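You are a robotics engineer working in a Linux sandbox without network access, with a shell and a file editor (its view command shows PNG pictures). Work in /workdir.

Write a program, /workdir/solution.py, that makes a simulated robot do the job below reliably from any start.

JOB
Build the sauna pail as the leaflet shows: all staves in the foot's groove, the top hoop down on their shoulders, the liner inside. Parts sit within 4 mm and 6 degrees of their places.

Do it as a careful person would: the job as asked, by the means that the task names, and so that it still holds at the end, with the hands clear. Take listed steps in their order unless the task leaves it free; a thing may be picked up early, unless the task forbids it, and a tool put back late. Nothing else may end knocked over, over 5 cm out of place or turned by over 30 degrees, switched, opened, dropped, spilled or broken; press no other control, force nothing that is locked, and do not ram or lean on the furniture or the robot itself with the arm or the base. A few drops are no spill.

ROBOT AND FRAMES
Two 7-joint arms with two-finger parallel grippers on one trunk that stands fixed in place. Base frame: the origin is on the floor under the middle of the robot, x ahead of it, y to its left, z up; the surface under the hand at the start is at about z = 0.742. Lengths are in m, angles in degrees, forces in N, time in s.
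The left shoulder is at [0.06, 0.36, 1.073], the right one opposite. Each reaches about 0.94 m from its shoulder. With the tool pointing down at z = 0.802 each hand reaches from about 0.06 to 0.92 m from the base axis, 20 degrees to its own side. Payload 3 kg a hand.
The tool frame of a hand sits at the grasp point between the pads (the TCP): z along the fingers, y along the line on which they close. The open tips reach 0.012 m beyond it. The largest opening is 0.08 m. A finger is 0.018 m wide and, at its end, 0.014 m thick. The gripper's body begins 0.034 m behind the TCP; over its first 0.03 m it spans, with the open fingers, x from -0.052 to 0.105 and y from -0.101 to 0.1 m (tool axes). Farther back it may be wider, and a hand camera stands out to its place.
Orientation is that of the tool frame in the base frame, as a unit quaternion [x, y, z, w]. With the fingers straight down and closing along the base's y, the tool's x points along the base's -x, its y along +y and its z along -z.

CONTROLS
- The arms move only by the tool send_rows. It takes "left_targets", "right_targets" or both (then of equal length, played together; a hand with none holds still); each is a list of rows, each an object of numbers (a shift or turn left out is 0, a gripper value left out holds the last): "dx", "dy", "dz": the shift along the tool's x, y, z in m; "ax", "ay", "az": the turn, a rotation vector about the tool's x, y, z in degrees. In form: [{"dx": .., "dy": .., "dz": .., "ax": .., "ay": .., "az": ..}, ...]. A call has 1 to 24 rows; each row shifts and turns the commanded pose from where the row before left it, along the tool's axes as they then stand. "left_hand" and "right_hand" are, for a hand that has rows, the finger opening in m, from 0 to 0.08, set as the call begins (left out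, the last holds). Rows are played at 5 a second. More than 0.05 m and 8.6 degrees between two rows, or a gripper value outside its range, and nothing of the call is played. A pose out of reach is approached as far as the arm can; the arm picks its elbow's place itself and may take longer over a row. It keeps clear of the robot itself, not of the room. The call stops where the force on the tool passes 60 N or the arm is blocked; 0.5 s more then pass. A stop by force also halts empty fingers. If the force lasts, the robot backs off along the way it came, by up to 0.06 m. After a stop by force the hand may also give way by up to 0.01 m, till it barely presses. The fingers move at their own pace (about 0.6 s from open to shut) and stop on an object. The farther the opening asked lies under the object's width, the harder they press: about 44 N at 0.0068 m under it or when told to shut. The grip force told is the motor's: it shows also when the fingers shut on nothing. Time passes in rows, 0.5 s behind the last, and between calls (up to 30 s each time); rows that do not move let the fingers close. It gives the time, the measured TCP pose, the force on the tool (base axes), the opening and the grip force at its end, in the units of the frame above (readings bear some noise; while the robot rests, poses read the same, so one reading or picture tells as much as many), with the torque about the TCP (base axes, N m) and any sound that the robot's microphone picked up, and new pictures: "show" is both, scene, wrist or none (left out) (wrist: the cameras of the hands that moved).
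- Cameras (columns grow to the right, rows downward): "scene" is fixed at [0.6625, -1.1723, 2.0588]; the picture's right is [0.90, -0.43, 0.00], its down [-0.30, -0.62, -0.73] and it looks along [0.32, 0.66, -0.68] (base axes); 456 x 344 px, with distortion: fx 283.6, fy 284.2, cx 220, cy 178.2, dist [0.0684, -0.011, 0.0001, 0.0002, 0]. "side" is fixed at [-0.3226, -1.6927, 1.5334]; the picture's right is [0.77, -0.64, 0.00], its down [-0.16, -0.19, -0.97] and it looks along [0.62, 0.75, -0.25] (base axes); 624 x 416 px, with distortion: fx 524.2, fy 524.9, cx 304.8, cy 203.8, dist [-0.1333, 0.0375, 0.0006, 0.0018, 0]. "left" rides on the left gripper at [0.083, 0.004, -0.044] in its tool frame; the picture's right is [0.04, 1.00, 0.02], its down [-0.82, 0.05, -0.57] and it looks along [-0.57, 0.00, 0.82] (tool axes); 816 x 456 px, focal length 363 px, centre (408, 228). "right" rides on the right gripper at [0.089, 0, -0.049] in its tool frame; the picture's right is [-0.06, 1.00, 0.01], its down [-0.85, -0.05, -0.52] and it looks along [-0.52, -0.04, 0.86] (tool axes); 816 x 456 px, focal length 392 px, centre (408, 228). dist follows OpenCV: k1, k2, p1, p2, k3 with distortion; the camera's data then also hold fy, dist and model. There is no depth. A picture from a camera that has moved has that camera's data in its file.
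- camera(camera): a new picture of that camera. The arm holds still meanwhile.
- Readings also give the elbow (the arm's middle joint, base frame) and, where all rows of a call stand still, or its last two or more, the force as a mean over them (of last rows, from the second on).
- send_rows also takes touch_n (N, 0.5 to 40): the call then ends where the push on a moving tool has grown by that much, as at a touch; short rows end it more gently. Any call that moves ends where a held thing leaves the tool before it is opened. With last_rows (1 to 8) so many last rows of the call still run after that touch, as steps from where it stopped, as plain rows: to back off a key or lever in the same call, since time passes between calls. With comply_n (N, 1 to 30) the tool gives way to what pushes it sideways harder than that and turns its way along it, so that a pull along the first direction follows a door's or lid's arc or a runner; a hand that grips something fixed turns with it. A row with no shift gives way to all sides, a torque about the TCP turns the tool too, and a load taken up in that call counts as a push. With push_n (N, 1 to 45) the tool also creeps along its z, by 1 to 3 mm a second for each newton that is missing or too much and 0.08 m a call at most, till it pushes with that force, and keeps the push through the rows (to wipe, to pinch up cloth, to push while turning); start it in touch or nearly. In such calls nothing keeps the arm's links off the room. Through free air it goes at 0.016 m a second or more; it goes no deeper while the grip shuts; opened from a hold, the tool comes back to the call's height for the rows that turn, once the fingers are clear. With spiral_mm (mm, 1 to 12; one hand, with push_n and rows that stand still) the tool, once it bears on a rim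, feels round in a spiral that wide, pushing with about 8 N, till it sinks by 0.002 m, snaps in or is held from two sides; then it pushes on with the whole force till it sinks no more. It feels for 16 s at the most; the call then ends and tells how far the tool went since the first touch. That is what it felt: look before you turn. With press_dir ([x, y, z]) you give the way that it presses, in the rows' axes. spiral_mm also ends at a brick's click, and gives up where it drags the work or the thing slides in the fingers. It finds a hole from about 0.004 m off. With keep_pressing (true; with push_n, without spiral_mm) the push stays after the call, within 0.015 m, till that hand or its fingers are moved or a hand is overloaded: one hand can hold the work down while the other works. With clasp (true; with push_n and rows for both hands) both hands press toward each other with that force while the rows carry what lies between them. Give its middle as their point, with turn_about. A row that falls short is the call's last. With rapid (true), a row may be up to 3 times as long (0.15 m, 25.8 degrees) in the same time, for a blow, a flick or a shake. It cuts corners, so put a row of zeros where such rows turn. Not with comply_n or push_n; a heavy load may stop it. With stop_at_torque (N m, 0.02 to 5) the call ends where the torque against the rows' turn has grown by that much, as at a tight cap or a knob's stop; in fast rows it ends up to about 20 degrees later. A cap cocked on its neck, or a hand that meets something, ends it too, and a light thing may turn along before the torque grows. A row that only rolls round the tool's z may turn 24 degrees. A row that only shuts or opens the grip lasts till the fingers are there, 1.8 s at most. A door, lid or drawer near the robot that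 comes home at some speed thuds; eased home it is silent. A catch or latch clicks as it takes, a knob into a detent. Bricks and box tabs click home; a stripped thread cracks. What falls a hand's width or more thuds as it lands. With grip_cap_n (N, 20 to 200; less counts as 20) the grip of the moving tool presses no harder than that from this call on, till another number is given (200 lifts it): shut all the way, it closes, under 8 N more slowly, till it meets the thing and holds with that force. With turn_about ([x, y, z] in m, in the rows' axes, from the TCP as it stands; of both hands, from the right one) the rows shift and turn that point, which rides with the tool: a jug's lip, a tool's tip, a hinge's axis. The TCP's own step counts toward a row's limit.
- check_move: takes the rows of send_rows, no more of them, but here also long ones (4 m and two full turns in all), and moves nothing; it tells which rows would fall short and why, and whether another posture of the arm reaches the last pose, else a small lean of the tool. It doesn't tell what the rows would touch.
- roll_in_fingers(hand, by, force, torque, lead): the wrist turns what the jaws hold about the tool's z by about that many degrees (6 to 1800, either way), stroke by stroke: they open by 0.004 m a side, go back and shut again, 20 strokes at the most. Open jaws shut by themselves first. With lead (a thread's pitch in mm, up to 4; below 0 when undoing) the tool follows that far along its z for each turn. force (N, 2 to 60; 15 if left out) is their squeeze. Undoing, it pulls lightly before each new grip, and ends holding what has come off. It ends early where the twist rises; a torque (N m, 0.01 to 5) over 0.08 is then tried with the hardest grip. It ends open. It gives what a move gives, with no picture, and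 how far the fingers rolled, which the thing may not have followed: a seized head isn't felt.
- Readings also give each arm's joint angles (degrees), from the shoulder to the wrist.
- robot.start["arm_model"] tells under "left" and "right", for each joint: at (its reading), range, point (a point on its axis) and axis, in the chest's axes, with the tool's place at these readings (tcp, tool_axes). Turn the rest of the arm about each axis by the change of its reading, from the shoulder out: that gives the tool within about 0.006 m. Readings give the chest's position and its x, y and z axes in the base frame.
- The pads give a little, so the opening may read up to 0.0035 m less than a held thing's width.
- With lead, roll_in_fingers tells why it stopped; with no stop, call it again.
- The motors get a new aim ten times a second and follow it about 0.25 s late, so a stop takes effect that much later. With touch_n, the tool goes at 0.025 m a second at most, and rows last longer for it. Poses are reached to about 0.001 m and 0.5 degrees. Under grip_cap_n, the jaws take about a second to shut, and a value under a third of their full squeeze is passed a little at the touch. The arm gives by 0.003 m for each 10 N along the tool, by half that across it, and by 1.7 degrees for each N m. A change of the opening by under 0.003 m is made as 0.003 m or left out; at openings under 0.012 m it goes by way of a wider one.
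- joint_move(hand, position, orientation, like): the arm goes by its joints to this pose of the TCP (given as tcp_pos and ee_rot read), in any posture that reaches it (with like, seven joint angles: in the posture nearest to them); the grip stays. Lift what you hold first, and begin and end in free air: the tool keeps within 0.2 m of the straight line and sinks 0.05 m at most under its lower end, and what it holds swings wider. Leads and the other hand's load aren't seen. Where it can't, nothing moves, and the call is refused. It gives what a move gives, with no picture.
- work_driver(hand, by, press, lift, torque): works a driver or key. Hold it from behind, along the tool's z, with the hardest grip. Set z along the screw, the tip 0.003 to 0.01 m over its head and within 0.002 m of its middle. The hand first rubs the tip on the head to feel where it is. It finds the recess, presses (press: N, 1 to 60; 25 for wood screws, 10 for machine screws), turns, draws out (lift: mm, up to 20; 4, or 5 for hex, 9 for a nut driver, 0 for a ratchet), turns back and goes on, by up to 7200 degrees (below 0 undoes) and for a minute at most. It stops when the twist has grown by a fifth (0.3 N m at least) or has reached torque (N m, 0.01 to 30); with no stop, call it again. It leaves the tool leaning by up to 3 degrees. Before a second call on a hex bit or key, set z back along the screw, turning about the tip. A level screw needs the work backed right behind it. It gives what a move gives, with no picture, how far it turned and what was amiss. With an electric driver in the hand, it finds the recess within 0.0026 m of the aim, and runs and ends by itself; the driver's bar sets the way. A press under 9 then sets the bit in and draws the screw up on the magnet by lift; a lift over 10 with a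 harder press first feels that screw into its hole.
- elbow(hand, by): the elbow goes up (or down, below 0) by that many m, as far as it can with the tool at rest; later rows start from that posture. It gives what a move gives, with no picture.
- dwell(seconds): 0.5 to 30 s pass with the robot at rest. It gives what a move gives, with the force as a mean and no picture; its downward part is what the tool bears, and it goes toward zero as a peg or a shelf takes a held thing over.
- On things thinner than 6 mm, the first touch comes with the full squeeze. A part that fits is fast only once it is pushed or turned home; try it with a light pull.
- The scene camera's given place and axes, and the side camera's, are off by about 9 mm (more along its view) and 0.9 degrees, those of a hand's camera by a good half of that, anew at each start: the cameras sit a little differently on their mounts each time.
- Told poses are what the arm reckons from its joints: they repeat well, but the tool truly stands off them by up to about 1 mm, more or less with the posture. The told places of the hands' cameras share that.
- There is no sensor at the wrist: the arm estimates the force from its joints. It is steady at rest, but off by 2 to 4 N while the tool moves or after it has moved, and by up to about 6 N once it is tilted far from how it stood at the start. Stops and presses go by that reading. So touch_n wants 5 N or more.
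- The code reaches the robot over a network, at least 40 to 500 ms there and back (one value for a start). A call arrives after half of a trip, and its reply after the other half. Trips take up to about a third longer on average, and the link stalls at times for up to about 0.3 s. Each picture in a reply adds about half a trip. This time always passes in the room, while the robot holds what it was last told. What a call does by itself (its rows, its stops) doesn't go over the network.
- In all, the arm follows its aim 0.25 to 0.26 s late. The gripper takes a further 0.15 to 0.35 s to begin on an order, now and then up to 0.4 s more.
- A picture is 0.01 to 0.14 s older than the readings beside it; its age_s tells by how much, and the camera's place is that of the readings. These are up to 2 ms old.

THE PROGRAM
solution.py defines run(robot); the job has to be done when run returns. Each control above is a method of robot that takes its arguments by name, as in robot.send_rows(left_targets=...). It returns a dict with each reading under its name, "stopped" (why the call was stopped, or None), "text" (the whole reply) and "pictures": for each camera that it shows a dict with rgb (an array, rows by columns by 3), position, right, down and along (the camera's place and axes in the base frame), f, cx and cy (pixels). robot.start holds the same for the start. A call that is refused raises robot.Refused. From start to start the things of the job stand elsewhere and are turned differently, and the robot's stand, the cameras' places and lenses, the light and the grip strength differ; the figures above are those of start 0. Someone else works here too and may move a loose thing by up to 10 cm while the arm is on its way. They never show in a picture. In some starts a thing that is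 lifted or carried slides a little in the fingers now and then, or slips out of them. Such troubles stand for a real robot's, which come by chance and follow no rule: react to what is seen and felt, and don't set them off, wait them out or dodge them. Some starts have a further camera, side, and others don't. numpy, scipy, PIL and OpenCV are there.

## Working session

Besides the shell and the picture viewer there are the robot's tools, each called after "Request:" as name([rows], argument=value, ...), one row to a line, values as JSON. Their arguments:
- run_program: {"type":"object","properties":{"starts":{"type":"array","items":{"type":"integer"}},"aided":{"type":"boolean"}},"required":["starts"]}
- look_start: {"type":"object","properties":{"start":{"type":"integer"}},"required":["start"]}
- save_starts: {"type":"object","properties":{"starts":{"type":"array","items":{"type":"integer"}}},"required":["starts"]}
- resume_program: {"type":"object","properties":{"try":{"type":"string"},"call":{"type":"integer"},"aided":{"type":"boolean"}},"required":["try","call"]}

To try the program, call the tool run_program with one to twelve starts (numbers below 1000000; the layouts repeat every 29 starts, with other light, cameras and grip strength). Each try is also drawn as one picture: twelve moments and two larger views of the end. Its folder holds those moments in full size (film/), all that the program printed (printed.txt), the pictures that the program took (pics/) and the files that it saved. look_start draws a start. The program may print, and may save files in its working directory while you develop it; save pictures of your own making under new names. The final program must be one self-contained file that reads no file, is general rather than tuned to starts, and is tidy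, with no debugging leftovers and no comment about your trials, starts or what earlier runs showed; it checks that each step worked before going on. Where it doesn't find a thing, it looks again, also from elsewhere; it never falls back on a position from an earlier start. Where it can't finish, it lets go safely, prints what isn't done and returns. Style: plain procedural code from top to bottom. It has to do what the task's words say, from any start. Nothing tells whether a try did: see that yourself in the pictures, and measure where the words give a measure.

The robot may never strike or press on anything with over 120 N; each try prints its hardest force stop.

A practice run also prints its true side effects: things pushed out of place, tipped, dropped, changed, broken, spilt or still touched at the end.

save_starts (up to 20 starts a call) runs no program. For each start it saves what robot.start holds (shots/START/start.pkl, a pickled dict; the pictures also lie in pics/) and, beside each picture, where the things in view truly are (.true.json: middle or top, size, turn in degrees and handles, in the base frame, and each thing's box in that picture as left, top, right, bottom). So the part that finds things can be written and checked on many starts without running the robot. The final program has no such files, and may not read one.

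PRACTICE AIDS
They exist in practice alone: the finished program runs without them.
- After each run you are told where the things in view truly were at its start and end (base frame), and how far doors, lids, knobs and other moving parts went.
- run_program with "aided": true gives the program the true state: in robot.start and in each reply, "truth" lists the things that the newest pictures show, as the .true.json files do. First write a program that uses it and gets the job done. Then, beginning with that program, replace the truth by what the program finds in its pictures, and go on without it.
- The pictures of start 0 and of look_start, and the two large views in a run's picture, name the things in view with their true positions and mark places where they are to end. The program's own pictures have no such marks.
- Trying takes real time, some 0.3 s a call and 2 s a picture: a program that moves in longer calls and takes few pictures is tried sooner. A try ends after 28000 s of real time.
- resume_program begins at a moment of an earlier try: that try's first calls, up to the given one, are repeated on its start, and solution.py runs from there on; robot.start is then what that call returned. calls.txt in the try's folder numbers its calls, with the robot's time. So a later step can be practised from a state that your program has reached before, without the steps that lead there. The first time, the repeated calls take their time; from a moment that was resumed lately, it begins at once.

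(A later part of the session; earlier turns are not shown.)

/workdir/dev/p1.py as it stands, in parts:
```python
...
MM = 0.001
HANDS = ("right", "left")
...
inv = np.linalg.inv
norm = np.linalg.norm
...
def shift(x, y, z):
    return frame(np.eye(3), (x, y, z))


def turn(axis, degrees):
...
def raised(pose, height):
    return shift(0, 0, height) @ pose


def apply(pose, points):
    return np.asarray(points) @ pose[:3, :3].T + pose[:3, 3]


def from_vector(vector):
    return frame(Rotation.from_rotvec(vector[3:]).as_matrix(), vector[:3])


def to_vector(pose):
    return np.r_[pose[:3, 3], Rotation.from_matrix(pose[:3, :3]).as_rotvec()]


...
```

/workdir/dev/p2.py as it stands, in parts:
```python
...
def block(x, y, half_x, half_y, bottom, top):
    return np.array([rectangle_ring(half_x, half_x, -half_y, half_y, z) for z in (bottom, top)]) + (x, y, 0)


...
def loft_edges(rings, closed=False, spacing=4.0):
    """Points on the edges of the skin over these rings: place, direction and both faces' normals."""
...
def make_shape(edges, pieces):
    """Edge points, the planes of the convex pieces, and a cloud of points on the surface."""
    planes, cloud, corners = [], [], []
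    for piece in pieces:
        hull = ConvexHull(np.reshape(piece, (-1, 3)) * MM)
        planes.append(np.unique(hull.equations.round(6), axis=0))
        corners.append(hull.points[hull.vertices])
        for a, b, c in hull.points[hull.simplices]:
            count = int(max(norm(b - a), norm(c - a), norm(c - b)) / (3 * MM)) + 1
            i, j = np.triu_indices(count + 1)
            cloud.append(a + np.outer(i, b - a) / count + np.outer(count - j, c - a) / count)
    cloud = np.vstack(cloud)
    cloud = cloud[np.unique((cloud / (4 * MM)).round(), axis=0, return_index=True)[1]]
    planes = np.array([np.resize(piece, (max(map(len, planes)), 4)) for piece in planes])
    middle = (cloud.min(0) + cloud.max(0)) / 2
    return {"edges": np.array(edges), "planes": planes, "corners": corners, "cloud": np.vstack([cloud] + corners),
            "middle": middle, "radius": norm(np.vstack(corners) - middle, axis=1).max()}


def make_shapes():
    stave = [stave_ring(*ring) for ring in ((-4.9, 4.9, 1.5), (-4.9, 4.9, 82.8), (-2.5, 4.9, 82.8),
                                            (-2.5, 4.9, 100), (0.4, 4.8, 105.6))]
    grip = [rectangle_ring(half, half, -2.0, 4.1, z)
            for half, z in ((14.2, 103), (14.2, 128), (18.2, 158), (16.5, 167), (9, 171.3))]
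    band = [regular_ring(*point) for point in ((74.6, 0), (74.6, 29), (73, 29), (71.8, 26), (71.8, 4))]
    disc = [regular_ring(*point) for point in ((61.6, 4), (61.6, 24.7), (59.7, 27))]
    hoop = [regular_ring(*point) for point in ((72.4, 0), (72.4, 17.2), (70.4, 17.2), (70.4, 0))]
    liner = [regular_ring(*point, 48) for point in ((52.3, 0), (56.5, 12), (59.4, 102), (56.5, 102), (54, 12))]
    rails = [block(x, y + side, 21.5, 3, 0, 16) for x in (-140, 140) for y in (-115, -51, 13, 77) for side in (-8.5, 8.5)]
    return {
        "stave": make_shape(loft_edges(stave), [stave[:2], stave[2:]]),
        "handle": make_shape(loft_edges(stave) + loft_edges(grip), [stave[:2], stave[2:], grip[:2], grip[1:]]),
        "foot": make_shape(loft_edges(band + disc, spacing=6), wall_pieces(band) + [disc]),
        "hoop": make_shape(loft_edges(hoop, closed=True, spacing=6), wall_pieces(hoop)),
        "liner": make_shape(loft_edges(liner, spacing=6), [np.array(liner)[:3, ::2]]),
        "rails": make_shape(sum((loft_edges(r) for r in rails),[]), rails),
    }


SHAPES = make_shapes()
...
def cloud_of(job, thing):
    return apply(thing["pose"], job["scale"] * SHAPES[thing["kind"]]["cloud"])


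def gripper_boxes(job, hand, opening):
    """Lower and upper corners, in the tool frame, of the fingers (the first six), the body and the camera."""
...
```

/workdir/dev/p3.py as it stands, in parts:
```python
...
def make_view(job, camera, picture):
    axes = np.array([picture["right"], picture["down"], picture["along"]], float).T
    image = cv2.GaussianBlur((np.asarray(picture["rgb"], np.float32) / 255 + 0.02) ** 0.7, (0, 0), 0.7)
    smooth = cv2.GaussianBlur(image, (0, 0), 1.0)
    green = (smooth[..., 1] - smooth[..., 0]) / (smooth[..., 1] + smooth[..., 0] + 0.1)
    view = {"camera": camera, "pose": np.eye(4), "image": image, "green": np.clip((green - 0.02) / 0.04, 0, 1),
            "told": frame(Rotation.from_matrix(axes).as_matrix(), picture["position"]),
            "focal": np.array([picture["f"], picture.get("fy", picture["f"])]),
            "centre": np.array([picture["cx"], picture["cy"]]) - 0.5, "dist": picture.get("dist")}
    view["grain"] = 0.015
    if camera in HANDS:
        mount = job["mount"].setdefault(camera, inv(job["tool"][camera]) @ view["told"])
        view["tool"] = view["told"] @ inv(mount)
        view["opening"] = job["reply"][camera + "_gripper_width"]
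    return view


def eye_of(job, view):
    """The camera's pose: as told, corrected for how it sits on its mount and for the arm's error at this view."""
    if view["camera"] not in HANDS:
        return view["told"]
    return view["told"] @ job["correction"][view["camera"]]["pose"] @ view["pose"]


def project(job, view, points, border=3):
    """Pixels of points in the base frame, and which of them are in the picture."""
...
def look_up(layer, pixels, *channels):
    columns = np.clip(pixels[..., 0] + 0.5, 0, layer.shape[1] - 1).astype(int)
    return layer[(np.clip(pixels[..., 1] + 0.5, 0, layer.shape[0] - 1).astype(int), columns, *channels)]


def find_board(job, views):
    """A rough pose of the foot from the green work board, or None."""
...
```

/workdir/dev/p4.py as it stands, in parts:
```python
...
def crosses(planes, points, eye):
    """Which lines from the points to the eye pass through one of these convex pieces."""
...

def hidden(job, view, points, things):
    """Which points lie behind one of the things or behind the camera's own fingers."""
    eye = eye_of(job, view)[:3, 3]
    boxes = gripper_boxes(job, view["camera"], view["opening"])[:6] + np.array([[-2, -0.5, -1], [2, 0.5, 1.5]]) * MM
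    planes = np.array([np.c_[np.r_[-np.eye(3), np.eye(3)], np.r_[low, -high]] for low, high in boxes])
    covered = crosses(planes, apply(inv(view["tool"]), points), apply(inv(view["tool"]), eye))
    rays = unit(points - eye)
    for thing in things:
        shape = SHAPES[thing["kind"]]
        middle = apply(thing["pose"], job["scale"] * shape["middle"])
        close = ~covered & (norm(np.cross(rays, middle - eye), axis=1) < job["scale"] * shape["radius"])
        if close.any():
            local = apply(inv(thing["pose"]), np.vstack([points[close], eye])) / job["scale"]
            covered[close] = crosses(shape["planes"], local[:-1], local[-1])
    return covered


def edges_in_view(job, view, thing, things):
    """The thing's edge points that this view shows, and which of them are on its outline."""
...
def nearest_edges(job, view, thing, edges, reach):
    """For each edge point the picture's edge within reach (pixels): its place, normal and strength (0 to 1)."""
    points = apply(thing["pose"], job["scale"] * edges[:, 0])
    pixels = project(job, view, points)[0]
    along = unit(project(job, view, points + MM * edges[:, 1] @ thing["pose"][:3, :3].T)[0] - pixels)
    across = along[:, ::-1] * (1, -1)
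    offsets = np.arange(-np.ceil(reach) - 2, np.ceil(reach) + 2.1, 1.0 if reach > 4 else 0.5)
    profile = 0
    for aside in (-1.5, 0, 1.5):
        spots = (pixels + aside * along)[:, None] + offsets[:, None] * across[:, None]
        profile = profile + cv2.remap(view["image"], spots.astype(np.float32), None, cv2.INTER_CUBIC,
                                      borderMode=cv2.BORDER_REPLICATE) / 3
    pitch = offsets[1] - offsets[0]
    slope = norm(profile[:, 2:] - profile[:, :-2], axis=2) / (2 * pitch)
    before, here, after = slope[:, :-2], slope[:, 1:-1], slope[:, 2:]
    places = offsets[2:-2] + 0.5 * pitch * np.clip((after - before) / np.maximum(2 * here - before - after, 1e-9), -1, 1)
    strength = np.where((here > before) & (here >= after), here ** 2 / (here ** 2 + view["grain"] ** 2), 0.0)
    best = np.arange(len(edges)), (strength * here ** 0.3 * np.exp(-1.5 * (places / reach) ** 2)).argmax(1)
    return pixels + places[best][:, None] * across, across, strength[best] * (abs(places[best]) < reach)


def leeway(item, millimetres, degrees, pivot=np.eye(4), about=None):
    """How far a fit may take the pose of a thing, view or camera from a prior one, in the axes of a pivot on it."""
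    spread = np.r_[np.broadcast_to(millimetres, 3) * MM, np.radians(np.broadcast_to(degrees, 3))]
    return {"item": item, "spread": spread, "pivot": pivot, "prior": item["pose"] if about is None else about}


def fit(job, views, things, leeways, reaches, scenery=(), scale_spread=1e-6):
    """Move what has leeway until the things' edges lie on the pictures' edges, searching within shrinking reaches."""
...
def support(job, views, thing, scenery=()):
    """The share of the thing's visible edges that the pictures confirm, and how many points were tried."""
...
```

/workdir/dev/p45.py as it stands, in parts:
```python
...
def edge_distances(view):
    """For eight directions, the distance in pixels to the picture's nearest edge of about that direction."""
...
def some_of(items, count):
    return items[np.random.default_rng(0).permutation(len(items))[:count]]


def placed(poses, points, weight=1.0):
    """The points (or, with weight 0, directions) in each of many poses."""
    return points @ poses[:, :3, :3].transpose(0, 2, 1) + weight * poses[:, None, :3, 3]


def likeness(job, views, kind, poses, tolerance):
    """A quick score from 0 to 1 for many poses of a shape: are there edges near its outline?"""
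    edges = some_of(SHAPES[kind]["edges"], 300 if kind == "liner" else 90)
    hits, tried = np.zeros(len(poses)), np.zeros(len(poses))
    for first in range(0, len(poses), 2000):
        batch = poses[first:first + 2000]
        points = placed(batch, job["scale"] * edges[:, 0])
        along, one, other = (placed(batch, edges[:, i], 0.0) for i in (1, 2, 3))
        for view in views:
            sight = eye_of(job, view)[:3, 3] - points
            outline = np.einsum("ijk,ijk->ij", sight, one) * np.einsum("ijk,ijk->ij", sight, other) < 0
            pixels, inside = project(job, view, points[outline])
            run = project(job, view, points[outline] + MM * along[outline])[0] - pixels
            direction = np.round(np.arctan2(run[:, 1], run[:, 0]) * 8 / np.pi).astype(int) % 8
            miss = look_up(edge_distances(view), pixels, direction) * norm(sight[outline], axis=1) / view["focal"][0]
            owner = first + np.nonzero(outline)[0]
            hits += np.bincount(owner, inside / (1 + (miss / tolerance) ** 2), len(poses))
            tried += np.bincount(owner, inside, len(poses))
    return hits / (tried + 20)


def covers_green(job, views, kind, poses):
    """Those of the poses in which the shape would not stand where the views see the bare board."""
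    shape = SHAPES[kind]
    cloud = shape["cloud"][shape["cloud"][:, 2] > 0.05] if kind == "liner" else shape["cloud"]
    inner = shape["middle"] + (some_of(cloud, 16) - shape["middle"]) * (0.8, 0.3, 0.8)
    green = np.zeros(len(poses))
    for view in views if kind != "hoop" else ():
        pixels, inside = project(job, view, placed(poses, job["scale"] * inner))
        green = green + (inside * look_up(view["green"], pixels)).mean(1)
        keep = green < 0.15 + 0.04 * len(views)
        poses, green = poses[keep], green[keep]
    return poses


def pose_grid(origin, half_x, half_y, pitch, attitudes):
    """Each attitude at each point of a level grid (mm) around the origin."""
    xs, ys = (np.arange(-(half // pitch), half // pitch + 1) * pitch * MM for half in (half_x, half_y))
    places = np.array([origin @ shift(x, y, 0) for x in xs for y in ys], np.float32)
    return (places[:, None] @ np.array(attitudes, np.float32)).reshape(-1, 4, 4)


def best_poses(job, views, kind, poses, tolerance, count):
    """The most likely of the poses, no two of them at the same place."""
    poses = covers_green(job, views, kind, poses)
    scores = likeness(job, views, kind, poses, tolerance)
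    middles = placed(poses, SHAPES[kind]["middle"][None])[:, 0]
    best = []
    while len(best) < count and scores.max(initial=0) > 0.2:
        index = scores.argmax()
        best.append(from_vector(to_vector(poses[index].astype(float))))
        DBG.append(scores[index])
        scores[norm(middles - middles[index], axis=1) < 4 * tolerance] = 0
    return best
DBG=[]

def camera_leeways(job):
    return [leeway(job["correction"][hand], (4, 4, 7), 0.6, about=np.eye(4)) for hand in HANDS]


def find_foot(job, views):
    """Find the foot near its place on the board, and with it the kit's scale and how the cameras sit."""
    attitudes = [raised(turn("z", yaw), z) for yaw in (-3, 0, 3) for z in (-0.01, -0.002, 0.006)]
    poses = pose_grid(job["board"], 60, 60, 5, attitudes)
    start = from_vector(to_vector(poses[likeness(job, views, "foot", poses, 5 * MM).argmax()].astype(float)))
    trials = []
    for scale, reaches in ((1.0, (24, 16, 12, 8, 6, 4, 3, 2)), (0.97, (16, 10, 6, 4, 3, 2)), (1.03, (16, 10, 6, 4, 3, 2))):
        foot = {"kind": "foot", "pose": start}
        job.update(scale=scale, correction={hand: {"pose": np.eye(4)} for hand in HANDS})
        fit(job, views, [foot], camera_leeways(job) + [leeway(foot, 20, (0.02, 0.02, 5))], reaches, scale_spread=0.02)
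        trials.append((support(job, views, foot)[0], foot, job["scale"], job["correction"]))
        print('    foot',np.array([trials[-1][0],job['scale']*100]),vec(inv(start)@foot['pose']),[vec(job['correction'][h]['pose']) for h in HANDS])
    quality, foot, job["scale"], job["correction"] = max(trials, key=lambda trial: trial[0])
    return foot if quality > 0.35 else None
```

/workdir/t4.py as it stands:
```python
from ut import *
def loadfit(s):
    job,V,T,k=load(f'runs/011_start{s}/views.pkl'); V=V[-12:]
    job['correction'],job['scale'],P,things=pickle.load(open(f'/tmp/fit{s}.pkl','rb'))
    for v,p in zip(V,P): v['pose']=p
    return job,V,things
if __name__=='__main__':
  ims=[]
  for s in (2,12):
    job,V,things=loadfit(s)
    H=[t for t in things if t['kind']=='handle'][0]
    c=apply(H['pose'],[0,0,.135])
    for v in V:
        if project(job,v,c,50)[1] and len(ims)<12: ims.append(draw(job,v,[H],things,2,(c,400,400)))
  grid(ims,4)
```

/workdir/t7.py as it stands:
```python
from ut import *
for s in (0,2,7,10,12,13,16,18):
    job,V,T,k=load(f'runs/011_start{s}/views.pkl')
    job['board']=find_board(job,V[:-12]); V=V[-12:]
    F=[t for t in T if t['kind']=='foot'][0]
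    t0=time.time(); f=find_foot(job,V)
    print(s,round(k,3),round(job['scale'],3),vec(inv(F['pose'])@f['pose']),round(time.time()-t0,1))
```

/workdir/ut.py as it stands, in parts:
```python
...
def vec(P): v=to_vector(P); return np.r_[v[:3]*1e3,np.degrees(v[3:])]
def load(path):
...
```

```bash
cd /workdir && python3 - <<'E'
s=open('dev/p45.py').read()
a=s.index('def find_foot')
s=s[:a]+'''def slide_over(job, view, thing, span=50):
    """Slide and zoom the thing's edges over one picture: the best score, and the shift of the camera that it stands for."""
    edges = edges_in_view(job, view, thing, [thing])[0]
    points = apply(thing["pose"], job["scale"] * edges[:, 0])
    pixels, directions = pixels_and_directions(job, view, points, edges[:, 1] @ thing["pose"][:3, :3].T)[:2]
    middle = apply(inv(eye_of(job, view)), points.mean(0))
    centre = project(job, view, points.mean(0))[0]
    layers = 1 / (1 + (edge_distances(view).transpose(2, 0, 1) / np.float32(1.7)) ** 2)
    layers = np.pad(layers, ((0, 0), (2 * span, 2 * span), (2 * span, 2 * span)), constant_values=0.25)
    best = (0.0, np.eye(4))
    for zoom in np.arange(0.87, 1.15, 0.012):
        corners = np.round(centre + zoom * (pixels - centre)).astype(int) + span
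        corners = np.clip(corners, 0, np.array(layers.shape[:0:-1]) - 2 * span)
        scores = sum(layers[d, y:y + 2 * span, x:x + 2 * span] for (x, y), d in zip(corners, directions)) / len(pixels)
        if scores.max() > best[0]:
            pixel = centre + np.array(np.unravel_index(scores.argmax(), scores.shape))[::-1] - span
            seen = np.r_[(pixel - view["centre"]) / view["focal"], 1.0] * middle[2] / zoom
            best = (scores.max(), shift(*(middle - seen)))
    return best


def find_foot(job, views):
    """Find the foot near its place on the board, and with it the kit's scale and how the cameras sit."""
    poses = pose_grid(job["board"], 60, 60, 5, [raised(turn("z", yaw), -0.003) for yaw in (-4, -2, 0, 2, 4)])
    foot = {"kind": "foot", "pose": exact(poses[likeness(job, views, "foot", poses, 5 * MM).argmax()])}
    whole = [view for view in views if project(job, view, cloud_of(job, foot))[1].mean() > 0.7]
    slides = [slide_over(job, view, foot) for view in whole]
    print('   ',[(v['camera'][0],round(float(a),2),vec(b)[:3].round().tolist()) for v,(a,b) in zip(whole,slides)])
    clear = []
    for view, (score, pose) in zip(whole, slides):
        if score > max(0.35, 0.8 * max(slide[0] for other, slide in zip(whole, slides) if other["camera"] == view["camera"])):
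            clear.append({**view, "pose": pose})
    ways = [leeway(foot, 20, (0.02, 0.02, 5))]
    fit(job, clear, [foot], ways + [leeway(view, 3, 0.3) for view in clear], (4, 3, 2))
    ways += camera_leeways(job)
    fit(job, clear, [foot], ways + view_leeways(clear), (3, 3, 2), scale_spread=0.03)
    fit(job, views, [foot], ways + view_leeways(views), (4, 3, 2), scale_spread=0.03)
    print('    foot',np.array([support(job, clear, foot)[0],support(job, views, foot)[0]]),[vec(job['correction'][h]['pose']) for h in HANDS])
    return foot if support(job, clear, foot)[0] > 0.35 else None
'''
s=s.replace('''def camera_leeways''','''def view_leeways(views):
    return [leeway(view, 0.4, 0.05, about=np.eye(4)) for view in views]


def camera_leeways''')
s=s.replace('''def likeness''','''def exact(pose):
    return from_vector(to_vector(pose.astype(float)))


def pixels_and_directions(job, view, points, along):
    pixels, inside = project(job, view, points)
    run = project(job, view, points + MM * along)[0] - pixels
    return pixels, np.round(np.arctan2(run[:, 1], run[:, 0]) * 8 / np.pi).astype(int) % 8, inside


def likeness''')
s=s.replace('''            pixels, inside = project(job, view, points[outline])
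            run = project(job, view, points[outline] + MM * along[outline])[0] - pixels
            direction = np.round(np.arctan2(run[:, 1], run[:, 0]) * 8 / np.pi).astype(int) % 8
''','''            pixels, direction, inside = pixels_and_directions(job, view, points[outline], along[outline])
''').replace("from_vector(to_vector(poses[index].astype(float)))","exact(poses[index])")
open('dev/p45.py','w').write(s)
E
python3 t7.py
```

```text
    [('r', 0.78, [-4.0, -5.0, 11.0]), ('r', 0.76, [-7.0, -7.0, 9.0]), ('r', 0.57, [-10.0, -15.0, 1.0]), ('r', 0.69, [-5.0, -13.0, 5.0]), ('l', 0.73, [3.0, -0.0, 1.0]), ('l', 0.72, [2.0, 3.0, 6.0]), ('l', 0.64, [-0.0, 2.0, 4.0]), ('l', 0.58, [9.0, 0.0, -4.0])]
    foot [0.71 0.7 ] [array([ 0.16, -2.08,  6.1 ,  0.96, -0.42, -0.07]), array([ 5.15,  0.58, -3.02,  0.  ,  0.47, -0.25])]
0 1.0 0.997 [-0.58 -0.91 -0.07 -0.   -0.    0.1 ] 1.5
    [('r', 0.74, [-3.0, 2.0, 12.0]), ('r', 0.72, [-2.0, -2.0, 9.0]), ('r', 0.59, [1.0, -3.0, 5.0]), ('r', 0.66, [2.0, -3.0, 5.0]), ('l', 0.71, [-6.0, 5.0, 8.0]), ('l', 0.74, [-10.0, 9.0, 10.0]), ('l', 0.55, [-17.0, 9.0, 11.0]), ('l', 0.65, [5.0, 19.0, 22.0])]
    foot [0.82 0.78] [array([ 2.73, -5.01,  3.54, -0.19, -0.03,  0.22]), array([ 1.32,  3.17,  3.76, -0.52,  0.09,  0.28])]
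2 1.031 1.031 [-0.13  0.16  1.11 -0.   -0.    0.41] 1.4
    [('r', 0.79, [2.0, -7.0, -19.0]), ('r', 0.79, [-4.0, -7.0, -18.0]), ('r', 0.6, [-8.0, -18.0, -19.0]), ('r', 0.67, [-2.0, -19.0, -29.0]), ('l', 0.77, [-2.0, 3.0, -15.0]), ('l', 0.81, [4.0, 3.0, -17.0]), ('l', 0.71, [3.0, -7.0, -23.0])]
    foot [0.75 0.8 ] [array([ 2.32, -6.5 , -7.93,  0.47,  0.05,  0.19]), array([-2.03,  0.18, -6.67, -0.05,  0.09, -0.12])]
7 0.959 0.952 [-1.13  0.25  0.7  -0.    0.    0.11] 1.3
    [('r', 0.7, [-1.0, 6.0, -7.0]), ('r', 0.73, [-1.0, 5.0, -8.0]), ('r', 0.59, [-2.0, 0.0, -19.0]), ('r', 0.71, [1.0, 4.0, -8.0]), ('l', 0.78, [2.0, 3.0, -3.0]), ('l', 0.77, [-0.0, 2.0, 1.0]), ('l', 0.64, [4.0, 6.0, 1.0])]
    foot [0.77 0.77] [array([ 1.15, -1.16, -6.25, -0.35, -0.29,  0.75]), array([ 2.21, -0.01, -0.84,  0.06,  0.33, -0.12])]
10 1.008 1.009 [ 0.47  0.43  1.42  0.   -0.    0.5 ] 1.4
    [('r', 0.7, [2.0, 8.0, -15.0]), ('r', 0.73, [-4.0, 3.0, -18.0]), ('r', 0.72, [2.0, -9.0, -24.0]), ('l', 0.71, [-8.0, 4.0, -12.0]), ('l', 0.7, [-4.0, 6.0, -14.0]), ('l', 0.61, [5.0, 6.0, -8.0])]
    foot [0.73 0.71] [array([ 3.96, -1.32, -6.28,  0.3 ,  0.51, -0.06]), array([-1.1 , -1.72, -0.3 , -0.08, -0.09, -0.07])]
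12 0.97 0.967 [-0.43  0.32  0.5  -0.   -0.   -0.45] 1.3
    [('r', 0.76, [3.0, 2.0, -15.0]), ('r', 0.73, [-1.0, 2.0, -18.0]), ('r', 0.48, [-7.0, -5.0, -19.0]), ('r', 0.7, [-1.0, -8.0, -19.0]), ('l', 0.77, [-2.0, -2.0, -7.0]), ('l', 0.82, [1.0, -1.0, -4.0]), ('l', 0.62, [5.0, -5.0, -9.0]), ('l', 0.75, [4.0, -5.0, -9.0])]
    foot [0.72 0.69] [array([  2.63,   2.29, -13.08,   0.42,   0.28,   0.4 ]), array([ 0.76, -0.09, -2.17,  0.13, -0.04,  0.66])]
13 0.97 0.972 [ 0.49  0.62  0.12 -0.   -0.    0.48] 1.4
    [('r', 0.69, [-0.0, 5.0, 8.0]), ('r', 0.69, [-1.0, 6.0, 9.0]), ('r', 0.66, [0.0, 4.0, 4.0]), ('r', 0.63, [-2.0, 4.0, 5.0]), ('r', 0.7, [-3.0, 1.0, 5.0]), ('l', 0.67, [-2.0, -6.0, 8.0]), ('l', 0.71, [-1.0, -3.0, 9.0]), ('l', 0.64, [3.0, -6.0, -4.0]), ('l', 0.65, [4.0, -3.0, 10.0])]
    foot [0.77 0.76] [array([-0.95,  5.64, -2.43,  0.21,  0.12, -0.06]), array([ 2.51, -4.94,  3.66, -0.13,  0.05, -0.01])]
16 1.014 1.014 [-0.07  0.43  0.25 -0.   -0.   -0.47] 1.5
    [('r', 0.76, [2.0, 6.0, 8.0]), ('r', 0.79, [0.0, 2.0, 1.0]), ('r', 0.69, [1.0, -2.0, -4.0]), ('l', 0.72, [-5.0, 6.0, 1.0]), ('l', 0.76, [-5.0, 9.0, 1.0]), ('l', 0.52, [6.0, 14.0, 9.0])]
    foot [0.77 0.74] [array([ 2.24, -1.44,  1.93,  0.34,  0.39,  0.08]), array([-0.12,  2.62, -0.63, -0.03,  0.45,  0.28])]
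18 1.015 1.013 [-0.27 -1.18  0.38 -0.   -0.   -0.05] 1.3
```

```bash
cd /workdir && python3 - <<'E'
s=open('dev/p45.py').read()
a=s.index('def likeness'); b=s.index('def covers_green')
s=s[:a]+'''def likeness(job, views, kind, poses, tolerance, shown=None):
    """A quick score from 0 to 1 for many poses of a shape: are there edges near its outline, or near the shown edges?"""
    sample = some_of(SHAPES[kind]["edges"], 300 if kind == "liner" else 90)
    hits, tried = np.zeros(len(poses)), np.zeros(len(poses))
    for view, edges in zip(views, shown or [sample] * len(views)):
        eye = eye_of(job, view)[:3, 3]
        for first in range(0, len(poses), 2000):
            batch = poses[first:first + 2000]
            sight = (eye - batch[:, None, :3, 3]) @ batch[:, :3, :3] - job["scale"] * edges[:, 0]
            outline = np.einsum("ijk,jk->ij", sight, edges[:, 2]) * np.einsum("ijk,jk->ij", sight, edges[:, 3]) < 0
            used = outline | (shown is not None)
            points, along = placed(batch, job["scale"] * edges[:, 0])[used], placed(batch, edges[:, 1], 0.0)[used]
            pixels, direction, inside = pixels_and_directions(job, view, points, along)
            miss = look_up(edge_distances(view), pixels, direction) * norm(points - eye, axis=1) / view["focal"][0]
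            owner = first + np.nonzero(used)[0]
            hits += np.bincount(owner, inside / (1 + (miss / tolerance) ** 2), len(poses))
            tried += np.bincount(owner, inside, len(poses))
    return hits / (tried + 20)


'''+s[b:]
s=s.replace('''    print('   ',[(v['camera'][0],round(float(a),2),vec(b)[:3].round().tolist()) for v,(a,b) in zip(whole,slides)])\n''','')
s+='''

def track(job, views, thing, millimetres, degrees, scenery, pivot=np.eye(4)):
    """Find a thing that may be off its pose by about so much: a shrinking random search, then a fit. Gives its support."""
    way = leeway(thing, millimetres, degrees, pivot)
    random = np.random.default_rng(0)
    for share, tolerance in ((1.0, 2.0), (0.6, 1.5), (0.35, 1.0), (0.2, 0.8)):
        shown = [some_of(edges_in_view(job, view, thing, [thing, *scenery])[0], 120) for view in views]
        changes = share * way["spread"] * random.normal(size=(400, 6)) * np.linspace(0, 1, 400)[:, None] ** 0.3
        moves = np.tile(np.eye(4), (len(changes), 1, 1))
        moves[:, :3, :3], moves[:, :3, 3] = Rotation.from_rotvec(changes[:, 3:]).as_matrix(), changes[:, :3]
        poses = thing["pose"] @ pivot @ moves @ inv(pivot)
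        thing["pose"] = poses[likeness(job, views, thing["kind"], poses, tolerance * MM, shown).argmax()]
    fit(job, views, [thing], [way], (4, 3, 2), scenery)
    return support(job, views, thing, scenery)[0]


def track_standing(job, views, thing, scenery):
    """Track a part that stands on the board; the hoop and the liner may hang over its edge."""
    if thing["kind"] in ("hoop", "liner"):
        return track(job, views, thing, 4, (3, 3, 4), scenery)
    trials = [{**thing, "pose": thing["pose"] @ turn("z", facing)} for facing in (0, 180)]
    scores = [track(job, views, trial, (3, 3, 0.4), (0.15, 0.1, 5), scenery) for trial in trials]
    thing["pose"] = trials[np.argmax(scores)]["pose"]
    DBG.append(np.round(scores,2))
    return max(scores)


def overlaps(job, thing, others):
    tree = cKDTree(cloud_of(job, thing))
    return any((tree.query(cloud_of(job, other), distance_upper_bound=3 * MM)[0] < 1).sum() > 0.15 * tree.n for other in others)


def find_standing(job, views, kind, count, origin, half_x, half_y, scenery):
    """Up to so many parts of a kind that stand upright around the origin, with their support, best first."""
    pitch, yaws, levels = {"hoop": (6, np.arange(0, 45, 7.5), (-8, 0)), "liner": (6, [0], (-11, 0))}.get(
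        kind, (4, np.arange(0, 180, 10), (0,)))
    poses = pose_grid(origin, half_x, half_y, pitch, [raised(turn("z", yaw), z * MM) for yaw in yaws for z in levels])
    found = []
    for pose in best_poses(job, views, kind, poses, 0.6 * pitch * MM, 4 * count + 8):
        part = {"kind": kind, "pose": pose}
        if len(found) < count and not overlaps(job, part, scenery + found):
            part["support"] = track_standing(job, views, part, scenery + found)
            print('      cand',kind,vec(inv(origin)@pose)[[0,1,5]],round(part['support'],2),DBG[-1])
            if part["support"] > 0.4 and not overlaps(job, part, scenery + found):
                found.append(part)
    return found
'''
open('dev/p45.py','w').write(s)
E
cat > t7.py <<'E'
from ut import *
for s in map(int,sys.argv[1:]):
    job,V,T,k=load(f'runs/011_start{s}/views.pkl')
    job['board']=find_board(job,V[:-12]); V=V[-12:]
    F=[t for t in T if t['kind']=='foot'][0]
    t0=time.time(); f=find_foot(job,V)
    print(s,round(k,3),round(job['scale'],3),vec(inv(F['pose'])@f['pose']),round(time.time()-t0,1))
    rails=dict(kind='rails',pose=f['pose']); things=[f]
    for kind,n,x,hx,hy in (('liner',1,290,130,200),('stave',8,0,240,160),('hoop',1,-300,130,200)):
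        DBG.clear()
        things+=find_standing(job,V,kind,n,f['pose']@shift(x*MM,-.019,0),hx,hy,things+[rails])
        print('   ',kind,round(time.time()-t0,1),np.array([d for d in DBG if np.ndim(d)==0]))
    for t in things:
        u=min(T,key=lambda u:norm((u['pose']-t['pose'])[:3,3])); print('  ',t['kind'],u['kind'],vec(inv(u['pose'])@t['pose']))
E
python3 t7.py 7 13
```

```text
    foot [0.75 0.8 ] [array([ 2.32, -6.5 , -7.93,  0.47,  0.05,  0.19]), array([-2.03,  0.18, -6.67, -0.05,  0.09, -0.12])]
7 0.959 0.952 [-1.13  0.25  0.7  -0.    0.    0.11] 1.5
      cand liner [42.  6. -0.] 0.75 0.30966010106282715
    liner 2.7 [0.73 0.57 0.37 0.36 0.36 0.34 0.33 0.32 0.32 0.32 0.32 0.31]
      cand stave [-132.   32.   -0.] 0.87 [0.87 0.5 ]
      cand stave [132.  32.  -0.] 0.8 [0.8  0.49]
      cand stave [132. -28.  -0.] 0.85 [0.47 0.85]
      cand stave [-132.  -28.   -0.] 0.86 [0.49 0.86]
      cand stave [156. -88.  -0.] 0.83 [0.51 0.83]
      cand stave [-148. -108.   -0.] 0.78 [0.78 0.49]
      cand stave [-132.   96.   -0.] 0.86 [0.42 0.86]
      cand stave [140.  64. 170.] 0.77 [0.77 0.48]
    stave 16.6 [0.73 0.71 0.63 0.63 0.61 0.6  0.58 0.54 0.52 0.52 0.52 0.52 0.52 0.51 0.5  0.5  0.49 0.49 0.49 0.48 0.48 0.48 0.47 0.47 0.47 0.47 0.47 0.46 0.45 0.45 0.45 0.44 0.44 0.44 0.44 0.44 0.43 0.43 0.43
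 0.43]
      cand hoop [-42. -18.  15.] 0.8 0.3929707530548814
    hoop 21.3 [0.74 0.6  0.48 0.45 0.45 0.45 0.43 0.41 0.41 0.4  0.39 0.39]
   foot foot [-1.13  0.25  0.7  -0.    0.    0.11]
   liner liner [-2.42 -0.61 -0.54 -0.2   0.03 17.49]
   stave stave [-0.73 -0.34  0.92  0.01  0.01  0.09]
   stave stave [-1.95  0.64  0.48  0.02  0.02  0.13]
   stave stave [ 2.25 -0.69  0.65 -0.04 -0.02  0.28]
   stave stave [ 0.75 -0.73  0.87  0.02 -0.   -0.03]
   stave stave [ 1.99 -1.35  0.84  0.03 -0.01  0.5 ]
   stave handle [-0.66  1.05  0.68 -0.01  0.   -0.03]
   stave stave [ 0.4   0.52  0.98 -0.02 -0.01  0.11]
   stave stave [ 1.72  0.53  0.59  0.01 -0.01  0.42]
   hoop hoop [-0.66  0.36  0.7   0.    0.26 89.68]
    foot [0.72 0.69] [array([  2.63,   2.29, -13.08,   0.42,   0.28,   0.4 ]), array([ 0.76, -0.09, -2.17,  0.13, -0.04,  0.66])]
13 0.97 0.972 [ 0.49  0.62  0.12 -0.   -0.    0.48] 1.6
      cand liner [12. 12.  0.] 0.53 0.2580457364141263
    liner 2.9 [0.69 0.44 0.31 0.3  0.29 0.29 0.29 0.28 0.28 0.27 0.26 0.26]
      cand stave [136.  32.   0.] 0.64 [0.64 0.44]
      cand stave [-136.   32.    0.] 0.59 [0.59 0.42]
      cand stave [-136.  -92.    0.] 0.64 [0.44 0.64]
      cand stave [128. -56. 170.] 0.66 [0.66 0.43]
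      cand stave [-136.  -28.    0.] 0.53 [0.42 0.53]
      cand stave [ 136. -116.   20.] 0.6 [0.42 0.6 ]
      cand stave [136.  96.   0.] 0.66 [0.38 0.66]
      cand stave [-136.  100.    0.] 0.66 [0.41 0.66]
    stave 17.2 [0.81 0.74 0.59 0.57 0.56 0.56 0.53 0.52 0.51 0.51 0.49 0.47 0.47 0.46 0.45 0.45 0.45 0.44 0.44 0.44 0.43 0.43 0.43 0.43 0.43 0.43 0.41 0.41 0.41 0.4  0.4  0.4  0.4  0.39 0.39 0.39 0.39 0.39 0.38
 0.38]
      cand hoop [-36.  102.   22.5] 0.6 0.3867874697598058
    hoop 22.0 [0.6  0.5  0.47 0.45 0.44 0.43 0.41 0.4  0.4  0.4  0.39 0.39]
   foot foot [ 0.49  0.62  0.12 -0.   -0.    0.48]
   liner liner [  1.91   0.06  -2.    -0.09   0.4  -19.13]
   stave stave [ 0.56  1.07  0.25 -0.06  0.01  0.54]
   stave stave [ 0.26 -0.22 -0.01  0.01  0.    1.13]
   stave stave [-0.6   0.62  0.26  0.01 -0.    0.55]
   stave stave [-1.14 -0.95 -0.26  0.09  0.02 -0.18]
   stave handle [-0.07 -0.68  0.06  0.02  0.01  1.52]
   stave stave [-1.73 -0.08  0.3   0.01 -0.01  0.02]
   stave stave [-0.33 -0.61  0.06 -0.01  0.    0.15]
   stave stave [-0.15  0.57  0.07 -0.01 -0.02  0.55]
   hoop hoop [-0.53 -1.6   9.42 -5.62 -2.64 -0.08]
```

```bash
cd /workdir
python3 - <<'E'
s=open('dev/p3.py').read()
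s=s.replace('''    view["grain"] = 0.015\n''','')
s=s.replace('''        mount = job["mount"].setdefault(camera, inv(job["tool"][camera]) @ view["told"])
        view["tool"] = view["told"] @ inv(mount)
        view["opening"] = job["reply"][camera + "_gripper_width"]
''','''        mount = job["mount"].setdefault(camera, inv(job["tool"][camera]) @ view["told"])
        view["tool"] = {**job["tool"], camera: view["told"] @ inv(mount)}
        view["opening"] = {hand: job["reply"][hand + "_gripper_width"] for hand in HANDS}
''')
open('dev/p3.py','w').write(s)
s=open('dev/p4.py').read()
s=s.replace('view["grain"] ** 2','0.015 ** 2')
a=s.index('def hidden'); b=s.index('    rays = unit')
s=s[:a]+'''def hidden(job, view, points, things):
    """Which points lie behind one of the things, the camera's own fingers or the other hand."""
    eye = eye_of(job, view)[:3, 3]
    covered = np.zeros(len(points), bool)
    for hand, tool in view["tool"].items():
        boxes = gripper_boxes(job, hand, view["opening"][hand])[:6 if hand == view["camera"] else None]
        boxes = boxes + np.array([[-2, -0.5, -1], [2, 0.5, 1.5]]) * MM
        planes = np.array([np.c_[np.r_[-np.eye(3), np.eye(3)], np.r_[low, -high]] for low, high in boxes])
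        covered |= crosses(planes, apply(inv(tool), points), apply(inv(tool), eye))
'''+s[b:]
open('dev/p4.py','w').write(s)
s=open('dev/p2.py').read()
s=s.replace('''        "rails": make_shape(sum((loft_edges(r) for r in rails),[]), rails),''','''        "rails": make_shape([], rails + nest),''')
s=s.replace('''    return {
        "stave"''','''    nest = [block(80 * side, 0, 4, 19, 0, 18) for side in (-1, 1)] + [block(0, 80 * side, 19, 4, 0, 18) for side in (-1, 1)]
    return {
        "grip": make_shape(loft_edges(grip), [grip[:2], grip[1:]]),
        "stave"''')
open('dev/p2.py','w').write(s)
E
cat > t8.py <<'E'
from t4 import *
job,V,things=loadfit(2)
F=[t for t in things if t['kind']=='foot'][0]
best=[]
for c,hy,hx,top in [(c,hy,hx,top) for c in (78,79,80,81) for hy in (2.5,3,4,5) for hx in (17,19,21) for top in (10,12,14,16,18)]:
    nest = [block(c * side, 0, hy, hx, 0, top) for side in (-1, 1)] + [block(0, c * side, hx, hy, 0, top) for side in (-1, 1)]
    if c-hy<74.6 or c-hy>77: continue
    SHAPES['nest']=make_shape(sum((loft_edges(r) for r in nest),[]),nest)
    t=dict(kind='nest',pose=F['pose']); fit(job,V[:3],[t],[leeway(t,(1,1,.1),(.01,.01,1))],(3,2),things)
    best.append((round(support(job,V[:3],t,things)[0],2),c,hy,hx,top))
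print(sorted(best)[-5:])
E
python3 t8.py
```

```text
Traceback (most recent call last):
ValueError: not enough values to unpack (expected 2, got 0)

During handling of the above exception, another exception occurred:

Traceback (most recent call last):
  File "/workdir/t8.py", line 2, in <module>
    job,V,things=loadfit(2)
                 ~~~~~~~^^^
  File "/workdir/t4.py", line 3, in loadfit
    job,V,T,k=load(f'runs/011_start{s}/views.pkl'); V=V[-12:]
              ~~~~^^^^^^^^^^^^^^^^^^^^^^^^^^^^^^^^
  File "/workdir/ut.py", line 16, in load
    if e['camera'] in HANDS: job['mount'].setdefault(e['camera'],inv(v['tool'])@v['told'])
                                                                 ~~~^^^^^^^^^^^
numpy.linalg.LinAlgError: 0-dimensional array given. Array must be at least two-dimensional
```

```bash
cd /workdir && sed -i "/job\['mount'\].setdefault/d" ut.py && python3 t8.py; grep -n -A14 "== stave 2 \|== hoop" runs/007_start0/printed.txt | cut -c1-220 | head -50; sed -n 14,24p runs/007_start0/calls.txt | cut -c1-200
```

```text
[(np.float64(0.66), 80, 3, 19, 12), (np.float64(0.67), 79, 3, 19, 14), (np.float64(0.71), 79, 3, 19, 10), (np.float64(0.71), 80, 3, 19, 10), (np.float64(0.75), 79, 4, 19, 10)]
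38:== stave 2 stage 0 right face 0.0 [   0.66   -0.39    0.85 -101.     -0.      0.  ] [  0.79  -0.33   0.85 -11.    -0.    -0.  ] [ 0.  1. 96.]
39-   r t71 err [ 0.  -0.7 -0.5] F [-0.8, -0.5, 0.1] w 0.0216 0.1  
40-   r t74 err [-0.1  0.1 -0.6] F [-0.3, -0.5, -0.2] w 0.0216 0.0  
41-   r t75 err [-0.3  0.1 -0.5] F [-0.8, -0.4, 0.2] w 0.0067 44.1  
42-   r t76 err [ 0.2  0.1 -0.3] F [-0.5, -1.1, -1.7] w 0.0067 44.0  
43-TRUE stave [-0.2  0.9  0.3] yaw 0 tilt 1 [0.783, 0.889]
44-   r t81 err [-0.4  0.5  1. ] F [-1.3, -1.5, -0.1] w 0.0067 44.0  
45-   r t85 err [-0.1  0.1 -0.5] F [-1.3, -0.4, -1.5] w 0.0067 43.9  
46-   r t86 err [ 0.2  0.3 -0.8] F [-1.7, -0.8, -0.9] w 0.0067 44.0  
47-TRUE stave [ 0.   0.7 -0.2] yaw 0 tilt 1 [0.786, 0.893]
48-   r t89 err [ 0.2 -0.  -0.5] F [0.2, -0.4, -0.3] w 0.0067 44.3  
49-   r t91 err [ 0.4 -0.   6.5] F [1.1, -0.1, -0.2] w 0.0067 43.9 stopped in row 8 (right hand): the force on the tool changed by as much as was asked; the commanded pose now lies on the row's line, as far along as the 
50-   r t92 err [ 0.1 -0.1  0. ] F [0.5, 0.7, -0.8] w 0.0176 0.1  
51-   r t94 err [-0.5 -0.4 -0.3] F [-1.2, 0.1, -1.1] w 0.0176 0.0  
52-   r t95 err [-0.6 -0.6  0.4] F [-0.5, -1.2, -0.7] w 0.0176 0.1  
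--
157:== hoop 0 stage 0 right wall 1.82 [ 7.40e-01  7.00e-02  7.80e-01  8.60e+01  9.98e+00 -7.00e-01] [  0.81  -0.2    0.88 -11.    -1.91  -9.82] [ 0. 71. 23.]
158-   r t276 err [-0.8 -0.1 -1.4] F [-0.5, -1.6, 0.0] w 0.0207 0.1  
159-   r t278 err [-0.8 -0.6 -0.8] F [-1.0, -0.5, -0.1] w 0.0207 0.0  
160-   r t280 err [-0.7 -0.8 -0.6] F [-1.5, -1.9, 0.3] w 0.0022 44.2  
161-   r t281 err [-0.5 -0.1 -0.8] F [0.0, -1.3, -2.2] w 0.0022 43.4  
162-TRUE hoop [ 1.1 -0.4 -4.2] yaw 0 tilt 2 [0.778, 0.801]
163-   r t286 err [ 0.1 -1.  -0.3] F [-1.7, -0.1, -2.1] w 0.0022 43.8  
164-   r t289 err [-0.   0.1 -1. ] F [-0.8, -0.7, -1.9] w 0.0022 43.9  
165-   r t291 err [-0.3  0.4  0.2] F [-0.6, -1.2, -2.0] w 0.0022 44.3  
166-TRUE hoop [ 2.2  1.  -6.5] yaw 0 tilt 3 [0.868, 0.893]
167-   r t293 err [-0.1  0.5  1.4] F [-1.0, 0.4, 1.6] w 0.0022 43.9  
168-   r t296 err [-1.4  0.5  5.6] F [-1.5, -0.3, -1.4] w 0.0022 43.5 stopped in row 11 (right hand): the force on the tool changed by as much as was asked; the commanded pose now lies on the row's line, as far along as 
169-   r t297 err [ 0.7 -0.6 -0.1] F [-1.3, -0.9, -1.8] w 0.0162 0.1  
170-   r t298 err [ 0.3 -0.3 -0.5] F [-1.5, -0.5, -1.3] w 0.0162 0.0  
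171-   r t300 err [ 0.8  0.3 -0.5] F [-1.0, -0.6, -1.0] w 0.0162 0.0  
14 26.9 s camera
15 27.0 s camera
16 29.6 s send_rows
17 31.9 s send_rows
18 33.5 s send_rows
19 34.9 s send_rows
20 35.8 s send_rows
21 36.0 s camera
22 36.1 s camera
23 42.2 s send_rows
24 44.6 s send_rows
```

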